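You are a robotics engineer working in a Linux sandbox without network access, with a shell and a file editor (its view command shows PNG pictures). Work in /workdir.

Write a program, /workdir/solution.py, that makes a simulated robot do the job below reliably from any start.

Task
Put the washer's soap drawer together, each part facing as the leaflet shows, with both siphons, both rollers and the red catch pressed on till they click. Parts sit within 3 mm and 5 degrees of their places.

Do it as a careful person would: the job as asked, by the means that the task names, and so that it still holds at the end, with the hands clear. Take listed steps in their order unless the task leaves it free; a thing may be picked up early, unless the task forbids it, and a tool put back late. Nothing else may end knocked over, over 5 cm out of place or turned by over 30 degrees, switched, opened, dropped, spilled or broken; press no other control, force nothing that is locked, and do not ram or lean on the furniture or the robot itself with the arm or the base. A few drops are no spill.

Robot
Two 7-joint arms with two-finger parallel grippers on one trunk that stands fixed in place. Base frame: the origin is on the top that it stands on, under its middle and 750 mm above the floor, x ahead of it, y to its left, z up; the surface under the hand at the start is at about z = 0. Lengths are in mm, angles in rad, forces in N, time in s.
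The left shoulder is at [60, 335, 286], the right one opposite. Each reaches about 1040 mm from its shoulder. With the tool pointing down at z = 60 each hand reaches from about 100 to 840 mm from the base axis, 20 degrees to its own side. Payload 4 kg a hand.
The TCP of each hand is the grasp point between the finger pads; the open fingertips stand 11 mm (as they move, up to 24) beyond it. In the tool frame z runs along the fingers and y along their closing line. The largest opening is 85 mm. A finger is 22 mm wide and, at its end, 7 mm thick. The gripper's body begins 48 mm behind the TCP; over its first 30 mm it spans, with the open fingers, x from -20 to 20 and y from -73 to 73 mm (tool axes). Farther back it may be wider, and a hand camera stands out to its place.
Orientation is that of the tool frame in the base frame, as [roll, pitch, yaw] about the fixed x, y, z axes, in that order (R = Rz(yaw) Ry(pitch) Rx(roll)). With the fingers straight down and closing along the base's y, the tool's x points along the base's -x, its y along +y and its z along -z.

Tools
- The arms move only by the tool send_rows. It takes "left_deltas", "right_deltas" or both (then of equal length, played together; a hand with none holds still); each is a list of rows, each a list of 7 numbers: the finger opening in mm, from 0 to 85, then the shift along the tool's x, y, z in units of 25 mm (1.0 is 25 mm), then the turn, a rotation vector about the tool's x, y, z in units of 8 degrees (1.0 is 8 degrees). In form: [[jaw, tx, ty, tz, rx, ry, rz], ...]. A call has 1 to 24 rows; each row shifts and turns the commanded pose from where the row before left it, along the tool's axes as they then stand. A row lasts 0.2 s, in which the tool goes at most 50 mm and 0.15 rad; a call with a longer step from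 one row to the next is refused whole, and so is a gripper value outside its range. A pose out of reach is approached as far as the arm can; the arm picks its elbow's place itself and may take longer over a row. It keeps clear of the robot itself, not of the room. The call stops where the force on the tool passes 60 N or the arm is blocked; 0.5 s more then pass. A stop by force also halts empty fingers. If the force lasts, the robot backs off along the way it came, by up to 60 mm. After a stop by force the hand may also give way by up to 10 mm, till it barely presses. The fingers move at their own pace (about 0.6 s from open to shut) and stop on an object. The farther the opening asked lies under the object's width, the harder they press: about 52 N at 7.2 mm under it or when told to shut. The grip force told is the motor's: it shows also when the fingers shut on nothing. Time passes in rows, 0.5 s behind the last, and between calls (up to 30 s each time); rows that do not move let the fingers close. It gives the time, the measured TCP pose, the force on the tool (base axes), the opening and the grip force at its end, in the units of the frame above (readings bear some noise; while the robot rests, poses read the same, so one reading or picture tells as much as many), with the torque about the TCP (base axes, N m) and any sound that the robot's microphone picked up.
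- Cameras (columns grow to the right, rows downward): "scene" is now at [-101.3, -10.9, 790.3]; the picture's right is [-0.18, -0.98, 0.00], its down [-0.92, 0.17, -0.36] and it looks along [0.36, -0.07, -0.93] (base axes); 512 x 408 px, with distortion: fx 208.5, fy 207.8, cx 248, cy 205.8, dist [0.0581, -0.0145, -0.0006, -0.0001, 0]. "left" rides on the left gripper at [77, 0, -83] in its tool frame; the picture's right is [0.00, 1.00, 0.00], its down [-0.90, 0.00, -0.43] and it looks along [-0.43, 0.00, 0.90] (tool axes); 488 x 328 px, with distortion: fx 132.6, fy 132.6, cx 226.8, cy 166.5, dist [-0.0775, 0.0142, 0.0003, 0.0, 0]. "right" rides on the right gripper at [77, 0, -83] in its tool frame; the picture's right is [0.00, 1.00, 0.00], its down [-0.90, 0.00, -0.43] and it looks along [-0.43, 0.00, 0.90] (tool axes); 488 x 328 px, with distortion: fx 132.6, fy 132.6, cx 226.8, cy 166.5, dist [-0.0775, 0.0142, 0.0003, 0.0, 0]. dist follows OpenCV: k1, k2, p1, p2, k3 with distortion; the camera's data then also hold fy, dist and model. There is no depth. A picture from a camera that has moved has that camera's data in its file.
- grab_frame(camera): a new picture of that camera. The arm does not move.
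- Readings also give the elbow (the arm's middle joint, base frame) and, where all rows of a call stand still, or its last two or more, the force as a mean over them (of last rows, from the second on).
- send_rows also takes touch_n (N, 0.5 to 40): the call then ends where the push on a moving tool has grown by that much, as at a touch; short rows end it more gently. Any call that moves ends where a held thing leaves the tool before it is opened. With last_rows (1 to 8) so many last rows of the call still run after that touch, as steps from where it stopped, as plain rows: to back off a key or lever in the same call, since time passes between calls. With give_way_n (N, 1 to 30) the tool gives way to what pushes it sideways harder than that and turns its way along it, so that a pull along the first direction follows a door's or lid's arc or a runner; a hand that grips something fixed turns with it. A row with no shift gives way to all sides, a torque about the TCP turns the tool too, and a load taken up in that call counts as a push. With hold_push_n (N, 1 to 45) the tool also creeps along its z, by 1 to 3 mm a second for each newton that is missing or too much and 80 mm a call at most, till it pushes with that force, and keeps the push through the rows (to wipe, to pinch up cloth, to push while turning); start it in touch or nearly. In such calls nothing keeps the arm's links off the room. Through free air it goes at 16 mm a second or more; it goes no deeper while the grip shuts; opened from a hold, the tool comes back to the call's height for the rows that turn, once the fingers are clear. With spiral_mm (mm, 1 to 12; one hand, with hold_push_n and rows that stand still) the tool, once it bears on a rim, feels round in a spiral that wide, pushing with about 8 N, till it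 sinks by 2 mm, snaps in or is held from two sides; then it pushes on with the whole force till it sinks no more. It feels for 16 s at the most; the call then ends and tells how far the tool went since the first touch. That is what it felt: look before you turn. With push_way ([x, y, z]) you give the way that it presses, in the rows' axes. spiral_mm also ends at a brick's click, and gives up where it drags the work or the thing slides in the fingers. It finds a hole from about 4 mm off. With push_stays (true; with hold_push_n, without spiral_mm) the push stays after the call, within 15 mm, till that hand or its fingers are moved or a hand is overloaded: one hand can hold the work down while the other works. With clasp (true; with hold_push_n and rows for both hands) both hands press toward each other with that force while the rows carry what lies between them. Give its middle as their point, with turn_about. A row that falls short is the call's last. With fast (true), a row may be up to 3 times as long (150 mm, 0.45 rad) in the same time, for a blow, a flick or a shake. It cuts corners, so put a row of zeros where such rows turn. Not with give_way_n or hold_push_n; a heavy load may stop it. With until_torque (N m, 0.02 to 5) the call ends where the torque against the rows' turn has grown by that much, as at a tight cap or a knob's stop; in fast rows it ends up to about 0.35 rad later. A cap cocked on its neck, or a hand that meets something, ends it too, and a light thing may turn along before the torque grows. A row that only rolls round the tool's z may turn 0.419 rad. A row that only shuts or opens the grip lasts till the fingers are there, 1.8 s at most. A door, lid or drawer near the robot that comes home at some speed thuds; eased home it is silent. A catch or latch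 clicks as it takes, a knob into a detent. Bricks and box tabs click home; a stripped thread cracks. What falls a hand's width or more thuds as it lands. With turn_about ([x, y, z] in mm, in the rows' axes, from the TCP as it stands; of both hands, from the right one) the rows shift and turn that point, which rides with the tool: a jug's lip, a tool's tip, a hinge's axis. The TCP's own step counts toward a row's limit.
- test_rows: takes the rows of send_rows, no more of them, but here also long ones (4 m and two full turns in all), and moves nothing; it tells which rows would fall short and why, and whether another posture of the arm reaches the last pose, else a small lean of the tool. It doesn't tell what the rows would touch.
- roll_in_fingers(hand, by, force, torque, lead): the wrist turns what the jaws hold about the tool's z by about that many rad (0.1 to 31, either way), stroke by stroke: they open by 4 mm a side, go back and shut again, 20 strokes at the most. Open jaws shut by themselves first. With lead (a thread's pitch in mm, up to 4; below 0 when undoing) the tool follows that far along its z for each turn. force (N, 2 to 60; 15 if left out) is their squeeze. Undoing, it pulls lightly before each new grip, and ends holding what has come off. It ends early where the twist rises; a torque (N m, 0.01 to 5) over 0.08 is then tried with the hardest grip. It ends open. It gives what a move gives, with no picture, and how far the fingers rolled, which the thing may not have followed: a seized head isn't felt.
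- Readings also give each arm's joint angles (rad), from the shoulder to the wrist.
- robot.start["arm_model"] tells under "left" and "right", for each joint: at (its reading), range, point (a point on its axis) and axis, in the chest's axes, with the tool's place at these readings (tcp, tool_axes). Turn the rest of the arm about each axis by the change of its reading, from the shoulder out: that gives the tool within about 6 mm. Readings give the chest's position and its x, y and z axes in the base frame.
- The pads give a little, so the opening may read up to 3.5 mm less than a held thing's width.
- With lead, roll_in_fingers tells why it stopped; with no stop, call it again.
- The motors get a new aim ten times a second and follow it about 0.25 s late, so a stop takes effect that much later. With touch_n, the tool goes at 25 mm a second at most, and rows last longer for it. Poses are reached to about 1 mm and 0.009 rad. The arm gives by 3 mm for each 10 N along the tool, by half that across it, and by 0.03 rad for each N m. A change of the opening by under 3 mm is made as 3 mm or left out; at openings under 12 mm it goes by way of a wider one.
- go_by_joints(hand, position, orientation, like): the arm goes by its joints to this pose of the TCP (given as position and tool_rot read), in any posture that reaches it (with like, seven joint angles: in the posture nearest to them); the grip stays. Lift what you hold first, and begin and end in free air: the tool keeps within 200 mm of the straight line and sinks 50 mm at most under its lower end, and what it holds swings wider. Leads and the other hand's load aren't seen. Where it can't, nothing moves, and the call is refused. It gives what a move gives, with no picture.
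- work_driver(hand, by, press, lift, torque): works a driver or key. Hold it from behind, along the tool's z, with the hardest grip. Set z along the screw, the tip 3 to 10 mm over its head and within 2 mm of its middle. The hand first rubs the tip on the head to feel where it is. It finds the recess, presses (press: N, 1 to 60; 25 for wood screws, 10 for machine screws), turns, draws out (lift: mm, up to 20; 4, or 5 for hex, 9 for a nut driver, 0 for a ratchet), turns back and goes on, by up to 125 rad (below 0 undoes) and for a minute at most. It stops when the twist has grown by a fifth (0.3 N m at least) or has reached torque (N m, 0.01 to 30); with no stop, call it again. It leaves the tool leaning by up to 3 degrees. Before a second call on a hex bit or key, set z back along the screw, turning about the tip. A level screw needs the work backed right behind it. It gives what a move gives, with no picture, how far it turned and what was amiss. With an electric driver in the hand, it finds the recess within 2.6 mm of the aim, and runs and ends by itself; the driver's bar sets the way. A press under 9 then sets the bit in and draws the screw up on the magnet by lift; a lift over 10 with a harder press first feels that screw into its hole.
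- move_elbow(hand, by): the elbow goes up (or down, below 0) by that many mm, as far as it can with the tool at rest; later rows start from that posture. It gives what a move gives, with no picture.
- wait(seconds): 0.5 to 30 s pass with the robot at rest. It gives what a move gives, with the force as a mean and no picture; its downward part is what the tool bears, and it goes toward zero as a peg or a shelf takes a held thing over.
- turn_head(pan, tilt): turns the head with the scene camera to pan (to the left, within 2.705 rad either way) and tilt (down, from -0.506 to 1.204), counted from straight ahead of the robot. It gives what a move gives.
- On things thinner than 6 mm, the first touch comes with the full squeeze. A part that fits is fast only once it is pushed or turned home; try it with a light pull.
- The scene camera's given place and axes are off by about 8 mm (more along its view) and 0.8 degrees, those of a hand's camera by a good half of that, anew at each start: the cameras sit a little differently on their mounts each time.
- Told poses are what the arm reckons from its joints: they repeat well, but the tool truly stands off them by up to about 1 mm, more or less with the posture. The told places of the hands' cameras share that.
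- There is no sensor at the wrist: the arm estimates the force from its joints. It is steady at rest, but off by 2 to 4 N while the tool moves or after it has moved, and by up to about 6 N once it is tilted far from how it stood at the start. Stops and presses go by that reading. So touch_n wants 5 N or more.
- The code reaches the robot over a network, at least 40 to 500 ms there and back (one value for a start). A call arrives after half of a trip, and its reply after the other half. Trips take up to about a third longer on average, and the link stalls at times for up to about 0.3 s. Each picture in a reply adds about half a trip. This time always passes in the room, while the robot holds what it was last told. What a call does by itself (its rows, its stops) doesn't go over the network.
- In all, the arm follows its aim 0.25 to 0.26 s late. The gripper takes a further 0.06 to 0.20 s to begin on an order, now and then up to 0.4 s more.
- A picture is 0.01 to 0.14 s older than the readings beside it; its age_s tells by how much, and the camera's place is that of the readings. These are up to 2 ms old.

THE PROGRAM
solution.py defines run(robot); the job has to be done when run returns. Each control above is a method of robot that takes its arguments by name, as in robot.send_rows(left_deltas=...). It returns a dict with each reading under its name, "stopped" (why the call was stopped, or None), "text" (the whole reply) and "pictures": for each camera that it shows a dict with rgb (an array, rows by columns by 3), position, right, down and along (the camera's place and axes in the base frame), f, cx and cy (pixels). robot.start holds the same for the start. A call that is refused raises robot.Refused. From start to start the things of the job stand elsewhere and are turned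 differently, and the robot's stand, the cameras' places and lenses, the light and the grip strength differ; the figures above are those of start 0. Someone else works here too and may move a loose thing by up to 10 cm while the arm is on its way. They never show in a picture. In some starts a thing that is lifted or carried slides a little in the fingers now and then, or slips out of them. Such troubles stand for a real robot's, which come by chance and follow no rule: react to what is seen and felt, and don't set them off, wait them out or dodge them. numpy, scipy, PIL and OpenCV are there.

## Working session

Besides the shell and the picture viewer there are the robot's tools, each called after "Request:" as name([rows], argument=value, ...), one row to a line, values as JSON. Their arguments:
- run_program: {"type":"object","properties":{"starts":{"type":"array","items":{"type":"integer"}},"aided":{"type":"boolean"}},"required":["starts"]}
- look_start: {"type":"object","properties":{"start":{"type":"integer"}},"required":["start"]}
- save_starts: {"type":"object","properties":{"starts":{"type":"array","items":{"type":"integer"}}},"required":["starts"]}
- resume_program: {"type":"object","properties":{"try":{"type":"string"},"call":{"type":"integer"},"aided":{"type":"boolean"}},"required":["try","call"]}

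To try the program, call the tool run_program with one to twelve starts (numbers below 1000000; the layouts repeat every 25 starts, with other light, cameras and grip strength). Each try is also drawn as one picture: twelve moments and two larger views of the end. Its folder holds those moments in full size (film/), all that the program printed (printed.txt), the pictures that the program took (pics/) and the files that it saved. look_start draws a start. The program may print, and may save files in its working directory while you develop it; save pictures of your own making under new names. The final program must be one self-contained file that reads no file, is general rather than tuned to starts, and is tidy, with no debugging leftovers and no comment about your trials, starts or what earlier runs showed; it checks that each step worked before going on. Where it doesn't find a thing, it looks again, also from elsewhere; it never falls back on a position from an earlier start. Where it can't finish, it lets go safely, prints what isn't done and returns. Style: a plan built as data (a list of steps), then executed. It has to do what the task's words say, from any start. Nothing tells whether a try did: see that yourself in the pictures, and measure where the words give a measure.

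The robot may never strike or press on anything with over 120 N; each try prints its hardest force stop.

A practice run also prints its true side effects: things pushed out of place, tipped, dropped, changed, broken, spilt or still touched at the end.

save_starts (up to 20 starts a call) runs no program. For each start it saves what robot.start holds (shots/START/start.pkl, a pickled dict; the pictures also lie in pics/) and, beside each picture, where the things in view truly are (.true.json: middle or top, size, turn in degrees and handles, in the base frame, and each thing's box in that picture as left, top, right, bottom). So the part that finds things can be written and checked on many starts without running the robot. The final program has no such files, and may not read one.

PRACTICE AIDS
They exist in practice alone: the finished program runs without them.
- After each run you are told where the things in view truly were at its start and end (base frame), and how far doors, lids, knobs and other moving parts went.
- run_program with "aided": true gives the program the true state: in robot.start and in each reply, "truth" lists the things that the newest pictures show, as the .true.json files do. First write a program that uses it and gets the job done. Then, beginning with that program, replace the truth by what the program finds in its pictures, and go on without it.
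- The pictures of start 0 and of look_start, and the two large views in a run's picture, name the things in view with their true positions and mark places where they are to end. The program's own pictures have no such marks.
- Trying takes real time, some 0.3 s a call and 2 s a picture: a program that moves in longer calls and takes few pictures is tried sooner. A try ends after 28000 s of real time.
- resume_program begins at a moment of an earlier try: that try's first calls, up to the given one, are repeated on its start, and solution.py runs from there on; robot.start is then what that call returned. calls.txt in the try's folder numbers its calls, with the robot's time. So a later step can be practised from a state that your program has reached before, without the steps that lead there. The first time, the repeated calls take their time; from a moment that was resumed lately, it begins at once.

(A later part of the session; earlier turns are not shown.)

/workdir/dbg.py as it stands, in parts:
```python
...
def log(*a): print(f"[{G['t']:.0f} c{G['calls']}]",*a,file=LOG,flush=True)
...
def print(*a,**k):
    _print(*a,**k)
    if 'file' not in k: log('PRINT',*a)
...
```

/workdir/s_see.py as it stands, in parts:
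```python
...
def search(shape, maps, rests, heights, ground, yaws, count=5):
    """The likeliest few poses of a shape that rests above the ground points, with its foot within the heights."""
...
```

Request:
run_program(starts=[2,7,9,10,11,12,14,15,17,19,21,22], aided=true)

```text
start 2: the program ran to its end; ended at 811 s after 390 calls; force stops 0; side effects: none; picture: runs/019_start2/film.png
truly, at the start (base frame, mm): soap drawer body middle [294.0, -194.0, 30.0], turned -169.0 degrees; softener cover middle [306.0, 140.0, 22.0], turned 89.0 degrees; bleach cover middle [431.0, 165.0, 18.0], turned -171.0 degrees; wide gate middle [403.0, 57.0, 42.0], turned -82.0 degrees; narrow gate middle [390.0, 148.0, 42.0], turned -82.0 degrees; drawer front panel middle [328.0, -555.0, 41.0], turned -5.0 degrees; softener siphon middle [217.0, 32.0, 24.0], turned -82.0 degrees; bleach siphon middle [204.0, 121.0, 24.0], turned -82.0 degrees; glide roller middle [256.0, -458.0, 11.0], turned -95.0 degrees; glide roller middle [331.0, -464.0, 11.0], turned -95.0 degrees; release catch middle [407.0, -470.0, 19.0], turned -95.0 degrees; soap drawer leaflet middle [585.0, -200.0, 133.0], turned -90.0 degrees; soap drawer trim tray middle [331.0, -519.0, 6.0], turned -95.0 degrees; soap drawer insert tray middle [300.0, 90.0, 10.0], turned -82.0 degrees
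truly, at the end (base frame, mm): soap drawer body middle [296.0, -197.0, 30.0], turned -168.0 degrees; softener cover middle [136.0, -146.0, 10.0], turned 180.0 degrees; bleach cover middle [278.0, -141.0, 62.0], turned -168.0 degrees; wide gate middle [355.0, -212.0, 42.0], turned 12.0 degrees; narrow gate middle [232.0, -187.0, 42.0], turned 12.0 degrees; drawer front panel middle [268.0, -64.0, 38.0], turned -168.0 degrees; softener siphon middle [300.0, -248.0, 28.0], turned 172.0 degrees; glide roller middle [255.0, -332.0, 53.0], turned 159.0 degrees; glide roller middle [388.0, -304.0, 53.0], turned -27.0 degrees; release catch middle [319.0, -306.0, 61.0], turned -169.0 degrees; soap drawer insert tray middle [300.0, 90.0, 10.0], turned -81.0 degrees; soap drawer leaflet middle [585.0, -200.0, 133.0], turned -90.0 degrees
truly, parts that move: spray bottle trigger turns from 0 (shut) to 20 (open) degrees: -0 at the start, -0 to -0 on the way, -0 at the end
softener cover: the softener cover doesn't go in
softener cover: the softener cover doesn't go in
softener cover: the softener cover doesn't go in
softener cover: the softener cover doesn't go in
narrow gate: the narrow gate isn't in the fingers
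right roller: the right roller isn't in the fingers
not done: softener cover
TRUTH BAD ['softener cover']
sim 810s real 1248s

start 7: the program ran to its end; ended at 619 s after 322 calls; force stops 0; side effects: none; picture: runs/019_start7/film.png
truly, at the start (base frame, mm): soap drawer body middle [323.0, -171.0, 30.0], turned 5.0 degrees; softener cover middle [348.0, 260.0, 20.0], turned 110.0 degrees; bleach cover middle [304.0, 141.0, 22.0], turned -160.0 degrees; wide gate middle [427.0, 110.0, 42.0], turned -89.0 degrees; narrow gate middle [425.0, 202.0, 42.0], turned -89.0 degrees; drawer front panel middle [317.0, -550.0, 41.0], turned -21.0 degrees; softener siphon middle [239.0, 108.0, 24.0], turned -89.0 degrees; bleach siphon middle [237.0, 198.0, 24.0], turned -89.0 degrees; glide roller middle [260.0, -409.0, 11.0], turned 39.0 degrees; glide roller middle [345.0, -464.0, 11.0], turned -111.0 degrees; release catch middle [417.0, -491.0, 19.0], turned -111.0 degrees; soap drawer leaflet middle [585.0, -150.0, 133.0], turned -90.0 degrees; soap drawer trim tray middle [330.0, -517.0, 6.0], turned -111.0 degrees; soap drawer insert tray middle [328.0, 155.0, 10.0], turned -89.0 degrees; spray bottle trigger middle [450.0, -799.0, 97.0], turned to -0.0 degrees (shut 0.0, open 20.0)
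truly, at the end (base frame, mm): soap drawer body middle [328.0, -168.0, 30.0], turned 6.0 degrees; softener cover middle [329.0, -117.0, 62.0], turned 6.0 degrees; bleach cover middle [340.0, -226.0, 62.0], turned 5.0 degrees; wide gate middle [270.0, -148.0, 42.0], turned 6.0 degrees; narrow gate middle [391.0, -186.0, 42.0], turned -174.0 degrees; drawer front panel middle [342.0, -304.0, 38.0], turned 6.0 degrees; softener siphon middle [330.0, -117.0, 28.0], turned -51.0 degrees; glide roller middle [383.0, -39.0, 53.0], turned -156.0 degrees; glide roller middle [248.0, -52.0, 53.0], turned -41.0 degrees; release catch middle [317.0, -58.0, 61.0], turned 6.0 degrees; soap drawer trim tray middle [330.0, -517.0, 6.0], turned -111.0 degrees; soap drawer leaflet middle [585.0, -150.0, 133.0], turned -90.0 degrees; soap drawer insert tray middle [329.0, 155.0, 10.0], turned -88.0 degrees
truly, parts that move: spray bottle trigger turns from 0 (shut) to 20 (open) degrees: -0 at the start, -0 to -0 on the way, -0 at the end
front panel: the front panel isn't in the fingers
done
TRUTH OK []
sim 618s real 987s

start 9: the program ran to its end; ended at 627 s after 328 calls; force stops 0; side effects: none; picture: runs/019_start9/film.png
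truly, at the start (base frame, mm): soap drawer body middle [347.0, -133.0, 30.0], turned 114.0 degrees; softener cover middle [321.0, 225.0, 22.0], turned 177.0 degrees; bleach cover middle [247.0, 63.0, 21.0], turned -92.0 degrees; wide gate middle [436.0, 96.0, 42.0], turned -95.0 degrees; narrow gate middle [443.0, 188.0, 42.0], turned -95.0 degrees; drawer front panel middle [359.0, -464.0, 41.0], turned 1.0 degrees; softener siphon middle [248.0, 113.0, 24.0], turned -95.0 degrees; bleach siphon middle [256.0, 203.0, 24.0], turned -95.0 degrees; glide roller middle [294.0, -513.0, 11.0], turned 43.0 degrees; glide roller middle [353.0, -373.0, 11.0], turned -89.0 degrees; release catch middle [430.0, -372.0, 19.0], turned -89.0 degrees; soap drawer trim tray middle [359.0, -428.0, 6.0], turned -89.0 degrees; soap drawer insert tray middle [342.0, 151.0, 10.0], turned -95.0 degrees; soap drawer leaflet middle [635.0, -150.0, 133.0], turned -90.0 degrees; spray bottle trigger middle [500.0, -799.0, 97.0], turned to -0.0 degrees (shut 0.0, open 20.0)
truly, at the end (base frame, mm): soap drawer body middle [354.0, -131.0, 30.0], turned 114.0 degrees; softener cover middle [305.0, -146.0, 62.0], turned 114.0 degrees; bleach cover middle [404.0, -102.0, 62.0], turned 114.0 degrees; wide gate middle [353.0, -192.0, 42.0], turned 114.0 degrees; narrow gate middle [352.0, -66.0, 42.0], turned -66.0 degrees; drawer front panel middle [480.0, -77.0, 38.0], turned 114.0 degrees; softener siphon middle [306.0, -145.0, 28.0], turned 157.0 degrees; glide roller middle [214.0, -119.0, 53.0], turned 132.0 degrees; glide roller middle [269.0, -243.0, 53.0], turned -49.0 degrees; release catch middle [253.0, -176.0, 61.0], turned 113.0 degrees; soap drawer leaflet middle [636.0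, -150.0, 133.0], turned -90.0 degrees; soap drawer insert tray middle [345.0, 150.0, 10.0], turned -94.0 degrees; soap drawer trim tray middle [359.0, -428.0, 6.0], turned -89.0 degrees
truly, parts that move: spray bottle trigger turns from 0 (shut) to 20 (open) degrees: -0 at the start, -0 to -0 on the way, -0 at the end
wide gate: the wide gate isn't in the fingers
done
TRUTH OK []
sim 626s real 943s

start 10: the program ran to its end; ended at 646 s after 326 calls; force stops 0; side effects: none; picture: runs/019_start10/film.png
truly, at the start (base frame, mm): soap drawer body middle [317.0, -140.0, 30.0], turned 78.0 degrees; softener cover middle [332.0, 305.0, 22.0], turned 132.0 degrees; bleach cover middle [295.0, 193.0, 22.0], turned -108.0 degrees; wide gate middle [387.0, 160.0, 42.0], turned -108.0 degrees; narrow gate middle [416.0, 247.0, 42.0], turned -108.0 degrees; drawer front panel middle [313.0, -504.0, 41.0], turned -13.0 degrees; softener siphon middle [209.0, 221.0, 24.0], turned -108.0 degrees; bleach siphon middle [238.0, 307.0, 24.0], turned -108.0 degrees; glide roller middle [329.0, -415.0, 11.0], turned -103.0 degrees; release catch middle [404.0, -433.0, 19.0], turned -103.0 degrees; soap drawer leaflet middle [585.0, -100.0, 133.0], turned -90.0 degrees; soap drawer insert tray middle [309.0, 236.0, 10.0], turned -108.0 degrees; soap drawer trim tray middle [321.0, -470.0, 6.0], turned -103.0 degrees
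truly, at the end (base frame, mm): soap drawer body middle [315.0, -130.0, 30.0], turned 79.0 degrees; softener cover middle [267.0, -113.0, 62.0], turned 79.0 degrees; bleach cover middle [373.0, -135.0, 62.0], turned 79.0 degrees; wide gate middle [279.0, -178.0, 42.0], turned 79.0 degrees; narrow gate middle [350.0, -74.0, 42.0], turned -101.0 degrees; drawer front panel middle [449.0, -157.0, 38.0], turned 79.0 degrees; softener siphon middle [267.0, -113.0, 28.0], turned 4.0 degrees; glide roller middle [208.0, -39.0, 53.0], turned -15.0 degrees; glide roller middle [181.0, -172.0, 53.0], turned 138.0 degrees; release catch middle [206.0, -108.0, 61.0], turned 79.0 degrees; soap drawer leaflet middle [585.0, -100.0, 133.0], turned -90.0 degrees; soap drawer insert tray middle [309.0, 236.0, 10.0], turned -109.0 degrees; soap drawer trim tray middle [321.0, -470.0, 6.0], turned -103.0 degrees
truly, parts that move: spray bottle trigger turns from 0 (shut) to 20 (open) degrees: -0 at the start, -0 to -0 on the way, -0 at the end
right roller: the right roller has moved
done
TRUTH OK []
sim 646s real 1037s

start 11: the program ran to its end; ended at 589 s after 302 calls; force stops 0; side effects: none; picture: runs/019_start11/film.png
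truly, at the start (base frame, mm): soap drawer body middle [321.0, -112.0, 30.0], turned -86.0 degrees; softener cover middle [409.0, 287.0, 22.0], turned -59.0 degrees; bleach cover middle [393.0, 164.0, 22.0], turned 124.0 degrees; wide gate middle [485.0, 184.0, 42.0], turned -89.0 degrees; narrow gate middle [484.0, 276.0, 42.0], turned -89.0 degrees; drawer front panel middle [359.0, -421.0, 41.0], turned -10.0 degrees; softener siphon middle [297.0, 182.0, 24.0], turned -89.0 degrees; bleach siphon middle [296.0, 272.0, 24.0], turned -89.0 degrees; glide roller middle [327.0, -368.0, 11.0], turned -103.0 degrees; glide roller middle [370.0, -331.0, 11.0], turned -100.0 degrees; release catch middle [445.0, -344.0, 19.0], turned -100.0 degrees; soap drawer leaflet middle [633.0, -89.0, 133.0], turned -91.0 degrees; soap drawer insert tray middle [387.0, 229.0, 10.0], turned -89.0 degrees; soap drawer trim tray middle [365.0, -386.0, 6.0], turned -100.0 degrees
truly, at the end (base frame, mm): soap drawer body middle [320.0, -117.0, 30.0], turned -85.0 degrees; softener cover middle [371.0, -119.0, 62.0], turned -85.0 degrees; bleach cover middle [263.0, -129.0, 62.0], turned -86.0 degrees; wide gate middle [341.0, -60.0, 42.0], turned -85.0 degrees; narrow gate middle [301.0, -181.0, 42.0], turned -85.0 degrees; drawer front panel middle [184.0, -129.0, 38.0], turned -85.0 degrees; softener siphon middle [371.0, -120.0, 28.0], turned 10.0 degrees; glide roller middle [448.0, -174.0, 53.0], turned -145.0 degrees; glide roller middle [437.0, -39.0, 53.0], turned -69.0 degrees; release catch middle [430.0, -108.0, 61.0], turned -85.0 degrees; soap drawer insert tray middle [386.0, 229.0, 10.0], turned -89.0 degrees; soap drawer trim tray middle [365.0, -386.0, 6.0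], turned -100.0 degrees
truly, parts that move: spray bottle trigger turns from 0 (shut) to 20 (open) degrees: -0 at the start, -0 to -0 on the way, -0 at the end
done
TRUTH OK []
sim 588s real 932s

start 12: the program ran to its end; ended at 616 s after 305 calls; force stops 0; side effects: none; picture: runs/019_start12/film.png
truly, at the start (base frame, mm): soap drawer body middle [264.0, -81.0, 30.0], turned -106.0 degrees; softener cover middle [281.0, 346.0, 22.0], turned -103.0 degrees; bleach cover middle [260.0, 222.0, 22.0], turned -135.0 degrees; wide gate middle [355.0, 233.0, 42.0], turned -103.0 degrees; narrow gate middle [376.0, 323.0, 42.0], turned -103.0 degrees; drawer front panel middle [267.0, -419.0, 41.0], turned 2.0 degrees; softener siphon middle [172.0, 279.0, 24.0], turned -103.0 degrees; bleach siphon middle [193.0, 366.0, 24.0], turned -103.0 degrees; glide roller middle [184.0, -331.0, 11.0], turned -88.0 degrees; glide roller middle [259.0, -328.0, 11.0], turned -88.0 degrees; release catch middle [336.0, -326.0, 19.0], turned -88.0 degrees; soap drawer leaflet middle [536.0, -61.0, 133.0], turned -90.0 degrees; soap drawer insert tray middle [270.0, 302.0, 10.0], turned -103.0 degrees; soap drawer trim tray middle [266.0, -383.0, 6.0], turned -88.0 degrees
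truly, at the end (base frame, mm): soap drawer body middle [266.0, -92.0, 30.0], turned -107.0 degrees; softener cover middle [312.0, -113.0, 62.0], turned -107.0 degrees; bleach cover middle [209.0, -82.0, 62.0], turned -107.0 degrees; wide gate middle [307.0, -47.0, 42.0], turned -107.0 degrees; narrow gate middle [226.0, -145.0, 42.0], turned 73.0 degrees; drawer front panel middle [135.0, -53.0, 38.0], turned -107.0 degrees; softener siphon middle [312.0, -113.0, 28.0], turned -11.0 degrees; glide roller middle [404.0, -62.0, 53.0], turned 70.0 degrees; glide roller middle [365.0, -193.0, 53.0], turned 27.0 degrees; release catch middle [372.0, -124.0, 61.0], turned -107.0 degrees; soap drawer insert tray middle [270.0, 302.0, 10.0], turned -103.0 degrees; soap drawer trim tray middle [266.0, -383.0, 6.0], turned -88.0 degrees; soap drawer leaflet middle [536.0, -61.0, 133.0], turned -90.0 degrees
truly, parts that move: spray bottle trigger turns from 0 (shut) to 20 (open) degrees: -0 at the start, -0 to -0 on the way, -0 at the end
done
TRUTH OK []
sim 616s real 1041s

start 14: the program ran to its end; ended at 65 s after 15 calls; force stops 0; side effects: none; picture: runs/019_start14/film.png
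truly, at the start (base frame, mm): soap drawer body middle [259.0, -122.0, 30.0], turned 148.0 degrees; softener cover middle [302.0, 233.0, 21.0], turned -65.0 degrees; bleach cover middle [272.0, 114.0, 21.0], turned -141.0 degrees; wide gate middle [376.0, 162.0, 42.0], turned -94.0 degrees; narrow gate middle [382.0, 254.0, 42.0], turned -94.0 degrees; drawer front panel middle [273.0, -460.0, 41.0], turned 2.0 degrees; softener siphon middle [189.0, 175.0, 24.0], turned -94.0 degrees; bleach siphon middle [194.0, 265.0, 24.0], turned -94.0 degrees; glide roller middle [191.0, -416.0, 11.0], turned -82.0 degrees; glide roller middle [265.0, -370.0, 11.0], turned -88.0 degrees; release catch middle [342.0, -367.0, 19.0], turned -88.0 degrees; soap drawer leaflet middle [532.0, -163.0, 133.0], turned -90.0 degrees; soap drawer trim tray middle [272.0, -424.0, 6.0], turned -88.0 degrees; soap drawer insert tray middle [281.0, 215.0, 10.0], turned -94.0 degrees
truly, at the end (base frame, mm): soap drawer body middle [259.0, -122.0, 30.0], turned 148.0 degrees; softener cover middle [302.0, 233.0, 21.0], turned -65.0 degrees; bleach cover middle [272.0, 114.0, 21.0], turned -141.0 degrees; wide gate middle [376.0, 162.0, 42.0], turned -94.0 degrees; narrow gate middle [382.0, 254.0, 42.0], turned -94.0 degrees; drawer front panel middle [273.0, -460.0, 41.0], turned 2.0 degrees; softener siphon middle [189.0, 175.0, 24.0], turned -94.0 degrees; bleach siphon middle [194.0, 265.0, 24.0], turned -94.0 degrees; glide roller middle [191.0, -416.0, 11.0], turned -82.0 degrees; glide roller middle [265.0, -370.0, 11.0], turned -88.0 degrees; release catch middle [342.0, -367.0, 19.0], turned -88.0 degrees; spray bottle trigger middle [400.0, -749.0, 97.0], turned to -0.0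 degrees (shut 0.0, open 20.0); soap drawer trim tray middle [272.0, -424.0, 6.0], turned -88.0 degrees; spray bottle middle [400.0, -785.0, 7.0], turned -90.0 degrees; soap drawer leaflet middle [532.0, -163.0, 133.0], turned -90.0 degrees; soap drawer insert tray middle [281.0, 215.0, 10.0], turned -94.0 degrees
truly, parts that move: spray bottle trigger turns from 0 (shut) to 20 (open) degrees: -0 at the start, -0 to -0 on the way, -0 at the end
bot)
         ~~~~^^^^^^^
  File "solution.py", line 1449, in run
    survey(bench, robot.start)
    ~~~~~~^^^^^^^^^^^^^^^^^^^^
  File "solution.py", line 1247, in survey
    views += [view for arm in bench.arms for view in calibrate(bench, arm)]
                                                     ~~~~~~~~~^^^^^^^^^^^^
  File "solution.py", line 1531, in g
    log('>>',name,*[x.name for x in a if hasattr(x,'name')]); r=f(*a,**k)
                                                                ~^^^^^^^^
  File "solution.py", line 1232, in calibrate
    raise Trouble(f"the {arm.name} camera doesn't make out the drawer body")
<run_path>.Trouble: the left camera doesn't make out the drawer body

TRUTH BAD ['softener siphon', 'bleach siphon', 'softener cover', 'bleach cover', 'wide gate', 'narrow gate', 'left roller', 'right roller', 'release catch', 'front panel']
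sim 63s real 76s

start 15: the program ran to its end; ended at 630 s after 288 calls; force stops 0; side effects: none; picture: runs/019_start15/film.png
truly, at the start (base frame, mm): soap drawer body middle [272.0, -102.0, 30.0], turned -88.0 degrees; softener cover middle [242.0, 261.0, 21.0], turned -14.0 degrees; bleach cover middle [263.0, 98.0, 22.0], turned 169.0 degrees; wide gate middle [373.0, 154.0, 42.0], turned -78.0 degrees; narrow gate middle [354.0, 244.0, 42.0], turned -78.0 degrees; drawer front panel middle [263.0, -561.0, 41.0], turned -16.0 degrees; softener siphon middle [188.0, 118.0, 24.0], turned -78.0 degrees; bleach siphon middle [170.0, 206.0, 24.0], turned -78.0 degrees; glide roller middle [193.0, -427.0, 11.0], turned 117.0 degrees; glide roller middle [283.0, -473.0, 11.0], turned -106.0 degrees; release catch middle [357.0, -494.0, 19.0], turned -106.0 degrees; soap drawer leaflet middle [528.0, -147.0, 133.0], turned -91.0 degrees; spray bottle trigger middle [400.0, -798.0, 97.0], turned to -0.0 degrees (shut 0.0, open 20.0); soap drawer trim tray middle [273.0, -527.0, 6.0], turned -106.0 degrees; soap drawer insert tray middle [267.0, 180.0, 10.0], turned -78.0 degrees
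truly, at the end (base frame, mm): soap drawer body middle [274.0, -102.0, 30.0], turned -88.0 degrees; softener cover middle [324.0, -108.0, 62.0], turned -88.0 degrees; bleach cover middle [215.0, -111.0, 62.0], turned -89.0 degrees; wide gate middle [298.0, -46.0, 42.0], turned 92.0 degrees; narrow gate middle [252.0, -164.0, 42.0], turned 92.0 degrees; drawer front panel middle [137.0, -106.0, 38.0], turned -88.0 degrees; softener siphon middle [324.0, -107.0, 28.0], turned -143.0 degrees; glide roller middle [395.0, -30.0, 53.0], turned 109.0 degrees; release catch middle [384.0, -98.0, 61.0], turned -88.0 degrees; soap drawer insert tray middle [267.0, 181.0, 10.0], turned -79.0 degrees; soap drawer leaflet middle [528.0, -147.0, 133.0], turned -91.0 degrees
truly, parts that move: spray bottle trigger turns from 0 (shut) to 20 (open) degrees: -0 at the start, -0 to -0 on the way, -0 at the end
right roller: the left arm can't get there (it found no way there; nothing moved)
right roller: the left arm can't get there (it found no way there; nothing moved)
right roller: the left arm can't get there (it found no way there; nothing moved)
right roller: the left arm can't get there (it found no way there; nothing moved)
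not done: right roller
TRUTH BAD ['right roller']
sim 628s real 1027s

start 17: the program ran to its end; ended at 588 s after 305 calls; force stops 0; side effects: none; picture: runs/019_start17/film.png
truly, at the start (base frame, mm): soap drawer body middle [310.0, -152.0, 30.0], turned 177.0 degrees; softener cover middle [297.0, 249.0, 19.0], turned 101.0 degrees; bleach cover middle [301.0, 175.0, 20.0], turned -68.0 degrees; wide gate middle [420.0, 138.0, 42.0], turned -78.0 degrees; narrow gate middle [401.0, 228.0, 42.0], turned -78.0 degrees; drawer front panel middle [308.0, -464.0, 41.0], turned -8.0 degrees; softener siphon middle [235.0, 101.0, 24.0], turned -78.0 degrees; bleach siphon middle [217.0, 189.0, 24.0], turned -78.0 degrees; glide roller middle [254.0, -366.0, 11.0], turned -60.0 degrees; glide roller middle [315.0, -373.0, 11.0], turned -98.0 degrees; release catch middle [392.0, -384.0, 19.0], turned -98.0 degrees; soap drawer insert tray middle [314.0, 164.0, 10.0], turned -78.0 degrees; soap drawer leaflet middle [580.0, -68.0, 133.0], turned -90.0 degrees; soap drawer trim tray middle [313.0, -428.0, 6.0], turned -98.0 degrees
truly, at the end (base frame, mm): soap drawer body middle [303.0, -156.0, 30.0], turned 178.0 degrees; softener cover middle [295.0, -205.0, 62.0], turned 178.0 degrees; bleach cover middle [298.0, -98.0, 62.0], turned 178.0 degrees; wide gate middle [356.0, -184.0, 42.0], turned 178.0 degrees; narrow gate middle [243.0, -130.0, 42.0], turned -2.0 degrees; drawer front panel middle [308.0, -19.0, 38.0], turned 178.0 degrees; softener siphon middle [294.0, -206.0, 28.0], turned -39.0 degrees; bleach siphon middle [298.0, -97.0, 28.0], turned -157.0 degrees; glide roller middle [230.0, -276.0, 53.0], turned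 -70.0 degrees; glide roller middle [366.0, -282.0, 53.0], turned -1.0 degrees; release catch middle [299.0, -266.0, 61.0], turned 177.0 degrees; soap drawer insert tray middle [314.0, 164.0, 10.0], turned -78.0 degrees; soap drawer leaflet middle [580.0, -68.0, 133.0], turned -90.0 degrees
truly, parts that move: spray bottle trigger turns from 0 (shut) to 20 (open) degrees: -0 at the start, -0 to -0 on the way, -0 at the end
done
TRUTH OK []
sim 588s real 944s

start 19: the program ran to its end; ended at 659 s after 304 calls; force stops 0; side effects: none; picture: runs/019_start19/film.png
truly, at the start (base frame, mm): soap drawer body middle [240.0, -82.0, 30.0], turned -126.0 degrees; softener cover middle [286.0, 281.0, 20.0], turned -90.0 degrees; bleach cover middle [257.0, 172.0, 21.0], turned 175.0 degrees; wide gate middle [369.0, 221.0, 42.0], turned -86.0 degrees; narrow gate middle [363.0, 313.0, 42.0], turned -86.0 degrees; drawer front panel middle [270.0, -416.0, 41.0], turned 0.0 degrees; softener siphon middle [181.0, 211.0, 24.0], turned -86.0 degrees; bleach siphon middle [175.0, 301.0, 24.0], turned -86.0 degrees; glide roller middle [238.0, -514.0, 7.0], turned 134.0 degrees; glide roller middle [265.0, -325.0, 11.0], turned -90.0 degrees; release catch middle [342.0, -325.0, 19.0], turned -90.0 degrees; soap drawer leaflet middle [526.0, -20.0, 133.0], turned -87.0 degrees; soap drawer trim tray middle [270.0, -380.0, 6.0], turned -90.0 degrees
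truly, at the end (base frame, mm): soap drawer body middle [238.0, -81.0, 30.0], turned -126.0 degrees; softener cover middle [275.0, -116.0, 62.0], turned -126.0 degrees; bleach cover middle [188.0, -52.0, 62.0], turned -127.0 degrees; wide gate middle [291.0, -53.0, 42.0], turned -126.0 degrees; narrow gate middle [182.0, -117.0, 42.0], turned -126.0 degrees; drawer front panel middle [128.0, 0.0, 38.0], turned -126.0 degrees; softener siphon middle [180.0, 211.0, 24.0], turned -86.0 degrees; glide roller middle [297.0, -209.0, 53.0], turned 144.0 degrees; glide roller middle [378.0, -100.0, 53.0], turned 13.0 degrees; release catch middle [327.0, -147.0, 61.0], turned -127.0 degrees; soap drawer insert tray middle [267.0, 262.0, 10.0], turned -86.0 degrees; soap drawer leaflet middle [526.0, -20.0, 133.0], turned -87.0 degrees
truly, parts that move: spray bottle trigger turns from 0 (shut) to 20 (open) degrees: -0 at the start, -0 to -0 on the way, -0 at the end
softener siphon: the right arm can't get there (it found no way there; nothing moved)
softener siphon: the right arm can't get there (it found no way there; nothing moved)
softener siphon: the right arm can't get there (it found no way there; nothing moved)
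softener siphon: the right arm can't get there (it found no way there; nothing moved)
not done: softener siphon
TRUTH BAD ['softener siphon']
sim 657s real 1088s

start 21: the program ran to its end; ended at 610 s after 303 calls; force stops 0; side effects: none; picture: runs/019_start21/film.png
truly, at the start (base frame, mm): soap drawer body middle [362.0, 218.0, 30.0], turned 78.0 degrees; softener cover middle [338.0, 560.0, 19.0], turned -100.0 degrees; bleach cover middle [382.0, 423.0, 22.0], turned 26.0 degrees; wide gate middle [460.0, 403.0, 42.0], turned -90.0 degrees; narrow gate middle [460.0, 495.0, 42.0], turned -90.0 degrees; drawer front panel middle [368.0, -196.0, 41.0], turned -12.0 degrees; softener siphon middle [272.0, 405.0, 24.0], turned -90.0 degrees; bleach siphon middle [272.0, 495.0, 24.0], turned -90.0 degrees; glide roller middle [287.0, -113.0, 11.0], turned 65.0 degrees; glide roller middle [382.0, -107.0, 11.0], turned -102.0 degrees; release catch middle [457.0, -123.0, 19.0], turned -102.0 degrees; soap drawer leaflet middle [635.0, 150.0, 133.0], turned -90.0 degrees; soap drawer insert tray middle [362.0, 450.0, 10.0], turned -90.0 degrees; soap drawer trim tray middle [375.0, -162.0, 6.0], turned -102.0 degrees
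truly, at the end (base frame, mm): soap drawer body middle [367.0, 225.0, 30.0], turned 78.0 degrees; softener cover middle [320.0, 242.0, 62.0], turned 78.0 degrees; bleach cover middle [426.0, 219.0, 62.0], turned 78.0 degrees; wide gate middle [330.0, 177.0, 42.0], turned 78.0 degrees; narrow gate middle [404.0, 280.0, 42.0], turned -102.0 degrees; drawer front panel middle [501.0, 195.0, 38.0], turned 78.0 degrees; softener siphon middle [319.0, 242.0, 28.0], turned 164.0 degrees; glide roller middle [261.0, 317.0, 53.0], turned 145.0 degrees; glide roller middle [232.0, 184.0, 53.0], turned 108.0 degrees; release catch middle [259.0, 248.0, 61.0], turned 78.0 degrees; soap drawer leaflet middle [636.0, 149.0, 133.0], turned -90.0 degrees; soap drawer insert tray middle [362.0, 450.0, 10.0], turned -90.0 degrees; spray bottle trigger middle [500.0, -499.0, 97.0], turned to -0.0 degrees (shut 0.0, open 20.0); soap drawer trim tray middle [375.0, -162.0, 6.0], turned -102.0 degrees
truly, parts that move: spray bottle trigger turns from 0 (shut) to 20 (open) degrees: -0 at the start, -0 to -0 on the way, -0 at the end
done
TRUTH OK []
sim 609s real 925s

start 22: the program ran to its end; ended at 692 s after 335 calls; force stops 0; side effects: none; picture: runs/019_start22/film.png
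truly, at the start (base frame, mm): soap drawer body middle [288.0, -138.0, 30.0], turned 178.0 degrees; softener cover middle [309.0, 288.0, 22.0], turned -79.0 degrees; bleach cover middle [325.0, 200.0, 22.0], turned -79.0 degrees; wide gate middle [422.0, 216.0, 42.0], turned -79.0 degrees; narrow gate middle [405.0, 306.0, 42.0], turned -79.0 degrees; drawer front panel middle [322.0, -483.0, 41.0], turned -7.0 degrees; softener siphon middle [237.0, 183.0, 24.0], turned -79.0 degrees; bleach siphon middle [220.0, 272.0, 24.0], turned -79.0 degrees; glide roller middle [257.0, -359.0, 11.0], turned -150.0 degrees; glide roller middle [329.0, -393.0, 11.0], turned -97.0 degrees; release catch middle [405.0, -403.0, 19.0], turned -97.0 degrees; soap drawer leaflet middle [579.0, -94.0, 133.0], turned -90.0 degrees; soap drawer insert tray middle [317.0, 244.0, 10.0], turned -79.0 degrees; soap drawer trim tray middle [327.0, -448.0, 6.0], turned -97.0 degrees
truly, at the end (base frame, mm): soap drawer body middle [282.0, -143.0, 30.0], turned 179.0 degrees; softener cover middle [274.0, -192.0, 62.0], turned 179.0 degrees; bleach cover middle [276.0, -84.0, 62.0], turned 179.0 degrees; wide gate middle [336.0, -170.0, 42.0], turned -1.0 degrees; narrow gate middle [221.0, -118.0, 42.0], turned -1.0 degrees; drawer front panel middle [284.0, -6.0, 38.0], turned 179.0 degrees; softener siphon middle [275.0, -193.0, 28.0], turned -69.0 degrees; glide roller middle [213.0, -265.0, 53.0], turned -139.0 degrees; glide roller middle [349.0, -267.0, 53.0], turned 12.0 degrees; release catch middle [281.0, -253.0, 61.0], turned 179.0 degrees; soap drawer insert tray middle [316.0, 243.0, 10.0], turned -79.0 degrees; soap drawer leaflet middle [579.0, -94.0, 133.0], turned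 -90.0 degrees
truly, parts that move: spray bottle trigger turns from 0 (shut) to 20 (open) degrees: -0 at the start, -0 to -0 on the way, -0 at the end
narrow gate: the narrow gate has moved
right roller: the right roller has moved
done
TRUTH OK []
sim 691s real 1097s
```

```bash
cd /workdir; python sm.py 019 | cut -c1-200
```

```text
019_start10 ss:S(-3.6,1.6,-1.7)* bs:* sc: bc: wg: ng: lr:* rr:* rc:* fp:
     [123 c30] locate right roller ok v[4, 6, 8] sup 0.53 col 0.69 lin 0.10 shown 0.71 [ 366.5 -678.8 0. 126.3 0. ] err [173.3 126.3 -4. -0. -0. 0. ] tilt 0 <<<< 
     [493 c233] confirm right roller NO v[65, 66] sup 0.44 col -0.49 lin -0.07 shown 1.00 [ 368.4 -680.7 0. 126.3 0. ] err [175.6 127.8 -4. -0. -0. 0. ] tilt 0 <<<< 
     [493 c233] PRINT right roller: the right roller has moved 
019_start11 ss:* bs:* sc: bc: wg: ng: lr:* rr:* rc:* fp:
019_start12 ss:* bs:* sc: bc: wg: ng: lr:* rr:S(1.3,-1.7,0.0)* rc:* fp:
019_start14 
     [34 c7] locate drawer body ok v[2, 3, 4] sup 0.89 col -0.51 lin 0.37 shown 0.30 [ 270.2 -119.2 0. 148. 0. ] err [-8.1 -4.3 0. -0. -0. -0. ] tilt 0 <<<< x2
      ~~~~^^^^^^^ x2
      ~~~~~~^^^^^^^^^^^^^^^^^^^^ x2
      ~~~~~~~~~^^^^^^^^^^^^ x2
     [63 c13] PRINT bot) 
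     [63 c15] PRINT TRUTH BAD ['softener siphon', 'bleach siphon', 'softener cover', 'bleach cover', 'wide gate', 'narrow gate', 'left roller', 'right roller', 'release catch', 'front panel'] 
019_start15 ss:* bs:* sc: bc: wg: ng: lr:S(-1.0,-0.5,-9.1)* rc:* fp:
     [513 c224] REFUSED Refused('it found no way there; nothing moved') x6
     [519 c228] PRINT right roller: the left arm can't get there (it found no way there; nothing moved) x4
     [628 c286] PRINT not done: right roller 
     [628 c288] PRINT TRUTH BAD ['right roller'] 
019_start17 ss:* bs:* sc: bc: wg: ng: lr:* rr:* rc:* fp:
019_start19 bs:* sc: bc: wg: ng: lr:* rr:* rc:* fp:
     [163 c31] REFUSED Refused('it found no way there; nothing moved') x6
     [169 c35] PRINT softener siphon: the right arm can't get there (it found no way there; nothing moved) x4
     [627 c281] ~~MOVED drawer front panel [270.0, -415.0, 41.0] 0.0 0 -> [275.0, 111.0, 37.0] -180.0 0 [0.0, 74.0] 
     [657 c302] PRINT not done: softener siphon 
     [657 c304] PRINT TRUTH BAD ['softener siphon'] 
019_start2 ss:* bs:* sc: sc: sc: sc: bc: wg: ng: lr:* rr:S(1.7,1.3,-0.1)* rc:P* fp:
     [123 c30] locate bleach cover NO v[4, 6, 8] sup 0.68 col 0.12 lin 0.37 shown 0.81 [429.2 166.6 8.3 8.8 17.8] err [ 1.5 -1.9 0.3 -27.8 -1. 179.8] tilt 19 
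     [307 c107] PRINT softener cover: the softener cover doesn't go in x4
     [372 c151] ~~MOVED softener cover [299.0, -249.0, 91.0] -168.0 6 -> [136.0, -146.0, 10.0] 180.0 0 [0.0, 20.0] 
     [487 c219] l at [391.3 149.7 153.7] F [-1. -0.8 -0.3] w 0.0 g 36.8 ['stopped in row 2 (left hand): the held thing left the tool; the commanded pose is now the measured one'] 
     [488 c220] PRINT narrow gate: the narrow gate isn't in the fingers 
     [622 c289] confirm right roller ok v[78, 79, 80] sup 0.65 col 0.32 lin 0.38 shown 1.00 [ 256.5 -457.5 4. -107.6 0. ] err [-54.7 -46.4 0. -0. -0. -0. ] tilt 0 <<<< 
     [626 c292] PRINT right roller: the right roller isn't in the fingers 
     [810 c388] PRINT not done: softener cover 
     [810 c390] PRINT TRUTH BAD ['softener cover'] 
019_start21 ss:* bs:* sc: bc: wg: ng: lr:S(-0.7,-0.2,-9.3)* rr:* rc:* fp:
     [66 c18] locate tray NO v[7, 8, 9] sup 0.47 col 1.21 lin 0.77 shown 0.53 [ 377.3 -157.8 0. -102. 0. ] err [-4.6 1.4 0. 0. -0. 0. ] tilt 0 
     [105 c24] locate tray ok v[4, 6, 8] sup 0.55 col 1.26 lin 0.77 shown 0.38 [ 379.3 -157.9 0. -101.7 0. ] err [-4.9 3.3 0. 0. -0. 0.3] tilt 0 <<<< 
     [105 c24] locate right roller NO v[4, 6, 8] sup 0.47 col 0.61 lin 0.16 shown 0.80 [454.3 164.6 0. 177.4 0. ] err [-280.7 14.3 -4. -0. -0. -0. ] tilt 0 <<<< 
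     [445 c217] confirm tray ok v[62, 63, 64] sup 0.68 col 1.50 lin 0.89 shown 0.68 [ 380.1 -162.2 0. -101.6 0. ] err [-0.9 5. 0. -0. 0. 0.4] tilt 0 <<<< 
019_start22 ss:* bs:* sc: bc: wg: ng: lr:S(0.6,-1.7,0.0)* rr:* rc:* fp:
     [402 c175] confirm narrow gate NO v[51, 52] sup 0.47 col 0.99 lin 0.30 shown 1.00 [402.3 307.9 4. 100.3 0. ] err [-2.2 -1.3 -0.5 0. 0. -0.7] tilt 0 
     [402 c175] PRINT narrow gate: the narrow gate has moved 
     [539 c245] confirm right roller NO v[70, 71, 72] sup 0.61 col 0.17 lin 0.33 shown 1.00 [ 256.2 -358.4 4. -31.3 0. ] err [-20.8 -53.6 0. 0. -0. -0. ] tilt 0 <<<< 
     [539 c245] PRINT right roller: the right roller has moved 
019_start7 ss:* bs:* sc: bc: wg: ng: lr:* rr:* rc:* fp:
     [557 c287] r at [ 313.3 -557.6 183.7] F [ 0.1 -1.1 -1.5] w 0.0 g 30.6 ['stopped in row 3 (right hand): the held thing left the tool; the commanded pose is now the measured one'] 
     [558 c288] PRINT front panel: the front panel isn't in the fingers 
019_start9 ss:S(-0.6,-0.9,-25.3)* bs:S(-0.1,-2.9,-26.9)* sc: bc: wg: ng: lr:* rr:* rc:* fp:
     [41 c17] locate tray ok v[7, 8, 9] sup 0.50 col 1.07 lin 0.61 shown 0.73 [339.7 145.6 0. 86.8 0. ] err [ 5.6 -1.8 0. -0. -0. 1.8] tilt 0 <<<< 
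     [345 c153] l at [438.5 94.2 127.8] F [ 0.7 0.2 -1.1] w 0.0 g 38.9 ['stopped in row 1 (left hand): the held thing left the tool; the commanded pose is now the measured one'] 
     [346 c154] PRINT wide gate: the wide gate isn't in the fingers 
```

```bash
cd /workdir && for s in 2 7 9; do grep -m1 -B4 -A12 "left the tool" runs/019_start$s/log.txt | cut -c1-175; echo; done; echo; grep -h "^.*grasp .* true" runs/019_*/log.txt | python -c "
import sys,re,numpy as np
R=[]
for l in sys.stdin:
    m=re.search(r'true \[(.*?)\] tilt (\d+)',l); t=np.array(m.group(1).split(),float); R.append(t)
R=np.array(R); print(len(R),np.median(R,0),np.percentile(np.abs(R),[50,90,97],axis=0))"
grep "^.*grasp .* true" runs/019_*/log.txt | python -c "
import sys,re,numpy as np
for l in sys.stdin:
    m=re.search(r'true \[(.*?)\] tilt (\d+)',l); t=np.array(m.group(1).split(),float)
    f=np.array(re.search(r'sup [\d.]+ \[(.*?)\]',l).group(1).split(),float)
    if np.abs(t).max()>2.1 or (int(m.group(2))>2 and 'cover' not in l) or abs(f[2])>2.3: print(l[9:].replace('/log.txt:',' ').rstrip())"
```

```text
[481 c215] confirm narrow gate ok v[58, 59, 60] sup 0.80 col 0.42 lin 0.39 shown 1.00 [391.1 150.1   4.   97.3   0. ] err [-0.9  1.2 -0.5  0.   0.  -0.7] tilt 0
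[484 c216]    l {'touch_n': 8} at [391.2 149.8  86.9] F [-0.1  0.   1.6] w 12.8 g 0.1 
[485 c217]    l  at [391.1 149.8  87.1] F [-0.3 -0.1  1.7] w 3.8 g 42.3 
[486 c218]    l  at [391.5 149.3 107.2] F [-1.7  0.   0.8] w 0.0 g 29.5 
[487 c219]    l  at [391.3 149.7 153.7] F [-1.  -0.8 -0.3] w 0.0 g 36.8 ['stopped in row 2 (left hand): the held thing left the tool; the commanded pose is now the measured on
[488 c220]    l  at [391.4 149.5 154.1] F [-0.8 -0.7  0.1] w 12.8 g 0.0 
[488 c220] PRINT narrow gate: the narrow gate isn't in the fingers
[489 c221]    l  at [391.  149.7 174.2] F [-1.  -0.2 -0.4] w 12.8 g 0.0 
[490 c222]    l  at [391.3 150.  184.7] F [-0.2  0.  -1.7] w 12.8 g 0.0 
[490 c222] >> look_round
[494 c223]    lJ  at [401.5 155.8 199.4] F [-1.5 -0.5  1.4] w 12.8 g 0.0 
[502 c225]    lJ  at [380.6 155.4 199.9] F [-1.3  0.4  0.9] w 12.8 g 0.1 
[509 c227]    lJ  at [390.7 137.9 199.9] F [-1.2 -0.2  0.4] w 12.8 g 0.0 
[509 c228] confirm tray ok v[61, 62, 63] sup 0.82 col 1.36 lin 0.80 shown 0.93 [301.   87.4   0.   98.4   0. ] err [ 2.8  0.7  0.   0.  -0.   0.4] tilt 0
[509 c228] locate narrow gate ok v[61, 62, 63] sup 0.77 col 0.50 lin 0.32 shown 1.00 [389.8 148.7   4.  101.1   0. ] err [-0.8 -1.1 -0.5  0.  -0.   3.1] tilt 0
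[509 c228] >> take narrow gate
[520 c229]    lJ  at [316.4 134.7 134.8] F [-0.8 -0.5 -1.4] w 12.8 g 0.0 

[551 c283] confirm front panel ok v[79, 80, 81] sup 0.95 col 1.07 lin 0.65 shown 0.87 [ 321.  -539.4    4.   -21.1    0. ] err [-0.1  0.8  0.   0.   0.  -0.1] tilt 0
[553 c284]    r {'touch_n': 8} at [ 313.6 -558.    78.1] F [ 0.5 -0.7  0. ] w 26.8 g 0.0 
[555 c285]    r  at [ 313.7 -558.2   78.2] F [ 0.4 -1.1 -0.1] w 18.0 g 38.1 
[556 c286]    r  at [ 313.4 -558.3   98.4] F [ 0.4 -1.1 -2.1] w 18.0 g 37.6 
[557 c287]    r  at [ 313.3 -557.6  183.7] F [ 0.1 -1.1 -1.5] w 0.0 g 30.6 ['stopped in row 3 (right hand): the held thing left the tool; the commanded pose is now the measure
[558 c288]    r  at [ 313.5 -557.7  183.5] F [ 0.6  0.1 -0.9] w 26.8 g 0.1 
[558 c288] PRINT front panel: the front panel isn't in the fingers
[558 c288] >> look_round
[566 c289]    rJ  at [ 332.2 -534.8  200.3] F [ 1.3 -1.8 -0.5] w 26.8 g 0.1 
[573 c291]    rJ  at [ 311.7 -531.4  200. ] F [ 0.2 -0.7 -0.3] w 26.8 g 0.0 
[580 c293]    rJ  at [ 319.6 -550.   199.9] F [ 0.5 -1.3 -0.4] w 26.8 g 0.1 
[580 c294] confirm tray ok v[82, 83, 84] sup 0.75 col 1.25 lin 0.76 shown 0.98 [ 331.8 -517.6    0.  -110.9    0. ] err [-0.1  1.9  0.  -0.  -0.   0.1] tilt 0
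[580 c294] locate front panel ok v[82, 83, 84] sup 0.95 col 1.27 lin 0.70 shown 0.98 [ 319.  -538.9    4.   -20.     0. ] err [-0.7 -0.  -0.  -0.  -0.   0. ] tilt 0
[580 c294] >> take front panel
[588 c295]    rJ  at [ 287.1 -627.7  135. ] F [ 0.9 -1.  -1. ] w 26.8 g 0.2 
[590 c297]    r  at [ 337.4 -487.4  135.3] F [ 1.5 -0.7 -0.8] w 32.0 g 0.1 
[590 c298] confirm front panel ok v[85, 86] sup 0.92 col 1.14 lin 0.60 shown 0.88 [ 319.2 -538.8    4.   -20.1    0. ] err [-0.5  0.2 -0.  -0.  -0.  -0.1] tilt 0

[340 c149] confirm wide gate ok v[44, 45, 46] sup 0.54 col 0.85 lin 0.50 shown 0.99 [438.9  94.3   4.  -95.    0. ] err [ 1.5  3.  -0.5  0.   0.   0. ] tilt 0
[342 c150]    l {'touch_n': 8} at [438.4  94.5  86.7] F [-0.3  0.3  1.9] w 12.7 g 0.1 
[343 c151]    l  at [438.1  94.5  86.7] F [-0.8  0.5  2. ] w 4.0 g 44.4 
[344 c152]    l  at [438.6  94.6 106.8] F [-0.3 -0.1 -1. ] w 4.8 g 0.1 
[345 c153]    l  at [438.5  94.2 127.8] F [ 0.7  0.2 -1.1] w 0.0 g 38.9 ['stopped in row 1 (left hand): the held thing left the tool; the commanded pose is now the measured on
[346 c154]    l  at [438.7  94.  127.7] F [ 0.8  0.2 -0.9] w 12.7 g 0.0 
[346 c154] PRINT wide gate: the wide gate isn't in the fingers
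[347 c155]    l  at [438.   94.  148.3] F [ 0.6  0.9 -1.4] w 12.7 g 0.0 
[348 c156]    l  at [437.8  94.4 185.3] F [ 0.1 -0.4 -1.5] w 12.7 g 0.2 
[348 c156] >> look_round
[351 c157]    rJ  at [ 252.3 -277.   340.1] F [ 0.1 -0.6  0.1] w 20.8 g 0.0 
[364 c158]    lJ  at [448.9  99.6 200.2] F [-0.4 -0.5 -0.5] w 12.7 g 0.1 
[371 c160]    lJ  at [428.6 100.8 200.1] F [ 0.7 -0.9 -0.1] w 12.7 g 0.2 
[378 c162]    lJ  at [437.6  82.2 199.7] F [ 0.6  0.3 -0.2] w 12.7 g 0.1 
[378 c163] confirm drawer body ok v[47, 48, 49] sup 0.93 col 1.45 lin 0.81 shown 0.45 [ 357.1 -128.2    0.   114.2    0. ] err [-0.5 -1.4  0.  -0.   0.   0.2] tilt 0
[378 c163] confirm tray ok v[47, 48, 49] sup 0.62 col 1.50 lin 0.79 shown 0.92 [344.5 149.7   0.   85.2   0. ] err [ 0.3  0.5 -0.   0.   0.  -0.8] tilt 0
[378 c163] confirm narrow gate ok v[47, 48, 49] sup 0.68 col 0.88 lin 0.16 shown 1.00 [445.2 188.8   4.   85.7   0. ] err [-0.8  0.2 -0.5 -0.   0.  -0.3] tilt 0


222 [ 0.3   0.   -0.05] [[0.6   0.3   0.3  ]
 [1.4   0.8   1.6  ]
 [2.    1.    3.811]]
start10 [396 c161] grasp wide gate v47 sup 0.92 [-0.1  0.3  3.6] 0.0 true [-0.2 -0.3  6. ] tilt 0
start10 [429 c189] grasp narrow gate v55 sup 0.86 [0.  0.1 5.6] -0.0 true [ 0.2 -0.1  0.1] tilt 0
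start10 [472 c216] grasp left roller v62 sup 0.91 [-1.   0.3  2.7] -0.0 true [1.1 0.1 0.6] tilt 0
start10 [591 c282] grasp release catch v80 sup 0.74 [-0.1  0.2  3.6] 0.0 true [-0.1  0.5  4. ] tilt 2
start12 [365 c157] grasp wide gate v48 sup 0.93 [-0.1  0.5  2.9] 0.0 true [-1.2 -0.3 -0.8] tilt 0
start12 [406 c181] grasp narrow gate v54 sup 0.62 [0.  0.2 0.1] -0.0 true [ 0.4 -0.8  3.2] tilt 0
start12 [408 c183] grasp narrow gate v55 sup 0.71 [-0.1  0.1  3.3] 0.0 true [-0.1 -0.9  3.3] tilt 0
start12 [502 c236] grasp right roller v69 sup 0.93 [-0.   0.4 -2.4] 0.0 true [-2.   0.3 -0.2] tilt 0
start17 [335 c130] grasp bleach cover v40 sup 0.89 [-0.4 -0.5  5.5] 0.0 true [ 0.1 -0.1  6.5] tilt 4
start19 [391 c161] grasp narrow gate v48 sup 0.90 [-0.1  0.4  4.5] 0.0 true [ 1.4 -0.   0.3] tilt 0
start2 [295 c97] grasp softener cover v33 sup 0.97 [ 0.  -0.2  4.8] -0.0 true [0.3 0.1 2.6] tilt 2
start2 [324 c121] grasp softener cover v37 sup 0.93 [-0.1  0.2 -0.3] -0.0 true [ 0.5 -0.5 -2.5] tilt 2
start2 [339 c134] grasp softener cover v39 sup 0.94 [ 0.   0.6 -0.1] -0.0 true [ 0.4 -0.2 -2.3] tilt 2
start2 [343 c136] grasp softener cover v40 sup 0.95 [-0.3  0.5 -0. ] 0.0 true [ 0.3 -0.3 -2.4] tilt 6
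start2 [458 c199] grasp wide gate v55 sup 0.85 [0.  0.2 4.7] 0.0 true [-0.8  0.3  0.4] tilt 0
start2 [538 c241] grasp narrow gate v67 sup 0.98 [0.1 0.2 7. ] -0.0 true [ 0.5 -0.   6.6] tilt 1
start2 [540 c243] grasp narrow gate v68 sup 0.88 [-0.1 -0.1  3.1] 0.0 true [ 0.6 -0.4 -0.6] tilt 1
start22 [332 c129] grasp bleach cover v40 sup 0.93 [-1.6 -0.7  0.3] -0.0 true [-2.3 -0.3  0.2] tilt 1
start22 [336 c131] grasp bleach cover v41 sup 0.89 [-1.7 -0.3  0.4] 0.0 true [-2.4 -0.3  0.3] tilt 7
start7 [223 c71] grasp bleach siphon v26 sup 0.91 [ 0.  -0.5 -1.9] 0.0 true [ 0.7  0.3 -2.7] tilt 0
start7 [227 c73] grasp bleach siphon v27 sup 0.93 [-0.  -0.5 -2. ] 0.0 true [ 0.3  0.6 -2.9] tilt 0
start7 [270 c101] grasp softener cover v33 sup 0.91 [0.4 0.  3.9] 0.0 true [1.6 1.1 3.7] tilt 2
start7 [362 c158] grasp wide gate v47 sup 0.91 [0.  0.3 5.2] -0.0 true [ 0.7  0.3 -0.8] tilt 0
start7 [364 c160] grasp wide gate v48 sup 0.94 [-0.1 -0.   3.7] 0.0 true [ 0.7  0.2 -5.5] tilt 0
start7 [391 c181] grasp narrow gate v54 sup 0.94 [-0.1  0.2  4.9] 0.0 true [2.4 0.  4.9] tilt 0
start7 [393 c183] grasp narrow gate v55 sup 0.94 [-0.   0.4  0.6] 0.0 true [2.6 0.4 0.4] tilt 0
start7 [435 c206] grasp left roller v61 sup 0.95 [-0.2  0.1 -1.9] -0.0 true [-0.4  0.5 -2.4] tilt 0
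start7 [440 c208] grasp left roller v62 sup 0.89 [-0.3  0.2 -1.9] -0.0 true [ 0.1  0.2 -2.5] tilt 0
start7 [519 c260] grasp release catch v75 sup 0.82 [-0.1  0.2  2.9] 0.0 true [0.6 0.2 1.9] tilt 1
start9 [273 c102] grasp softener cover v33 sup 0.83 [0.2 0.2 6.9] 0.0 true [0.9 0.3 5.8] tilt 2
start9 [400 c177] grasp wide gate v53 sup 0.94 [-0.2 -0.5  2.7] 0.0 true [ 1.   0.6 -0.7] tilt 0
start9 [402 c179] grasp wide gate v54 sup 0.87 [-0.  -0.8  5.8] 0.0 true [ 1.4 -0.4 -3.6] tilt 0
start9 [560 c287] grasp release catch v81 sup 0.57 [ 0.1 -0.1  7. ] 0.0 true [-0.5 -0.5 -0.6] tilt 0
start9 [612 c315] grasp front panel v88 sup 0.76 [ 1.  -0.2  0.4] -0.0 true [ 2.7 -0.   0.1] tilt 0
start9 [616 c317] grasp front panel v89 sup 0.77 [ 1.4 -0.4  0.2] -0.0 true [ 2.2 -0.7 -0.2] tilt 0
```

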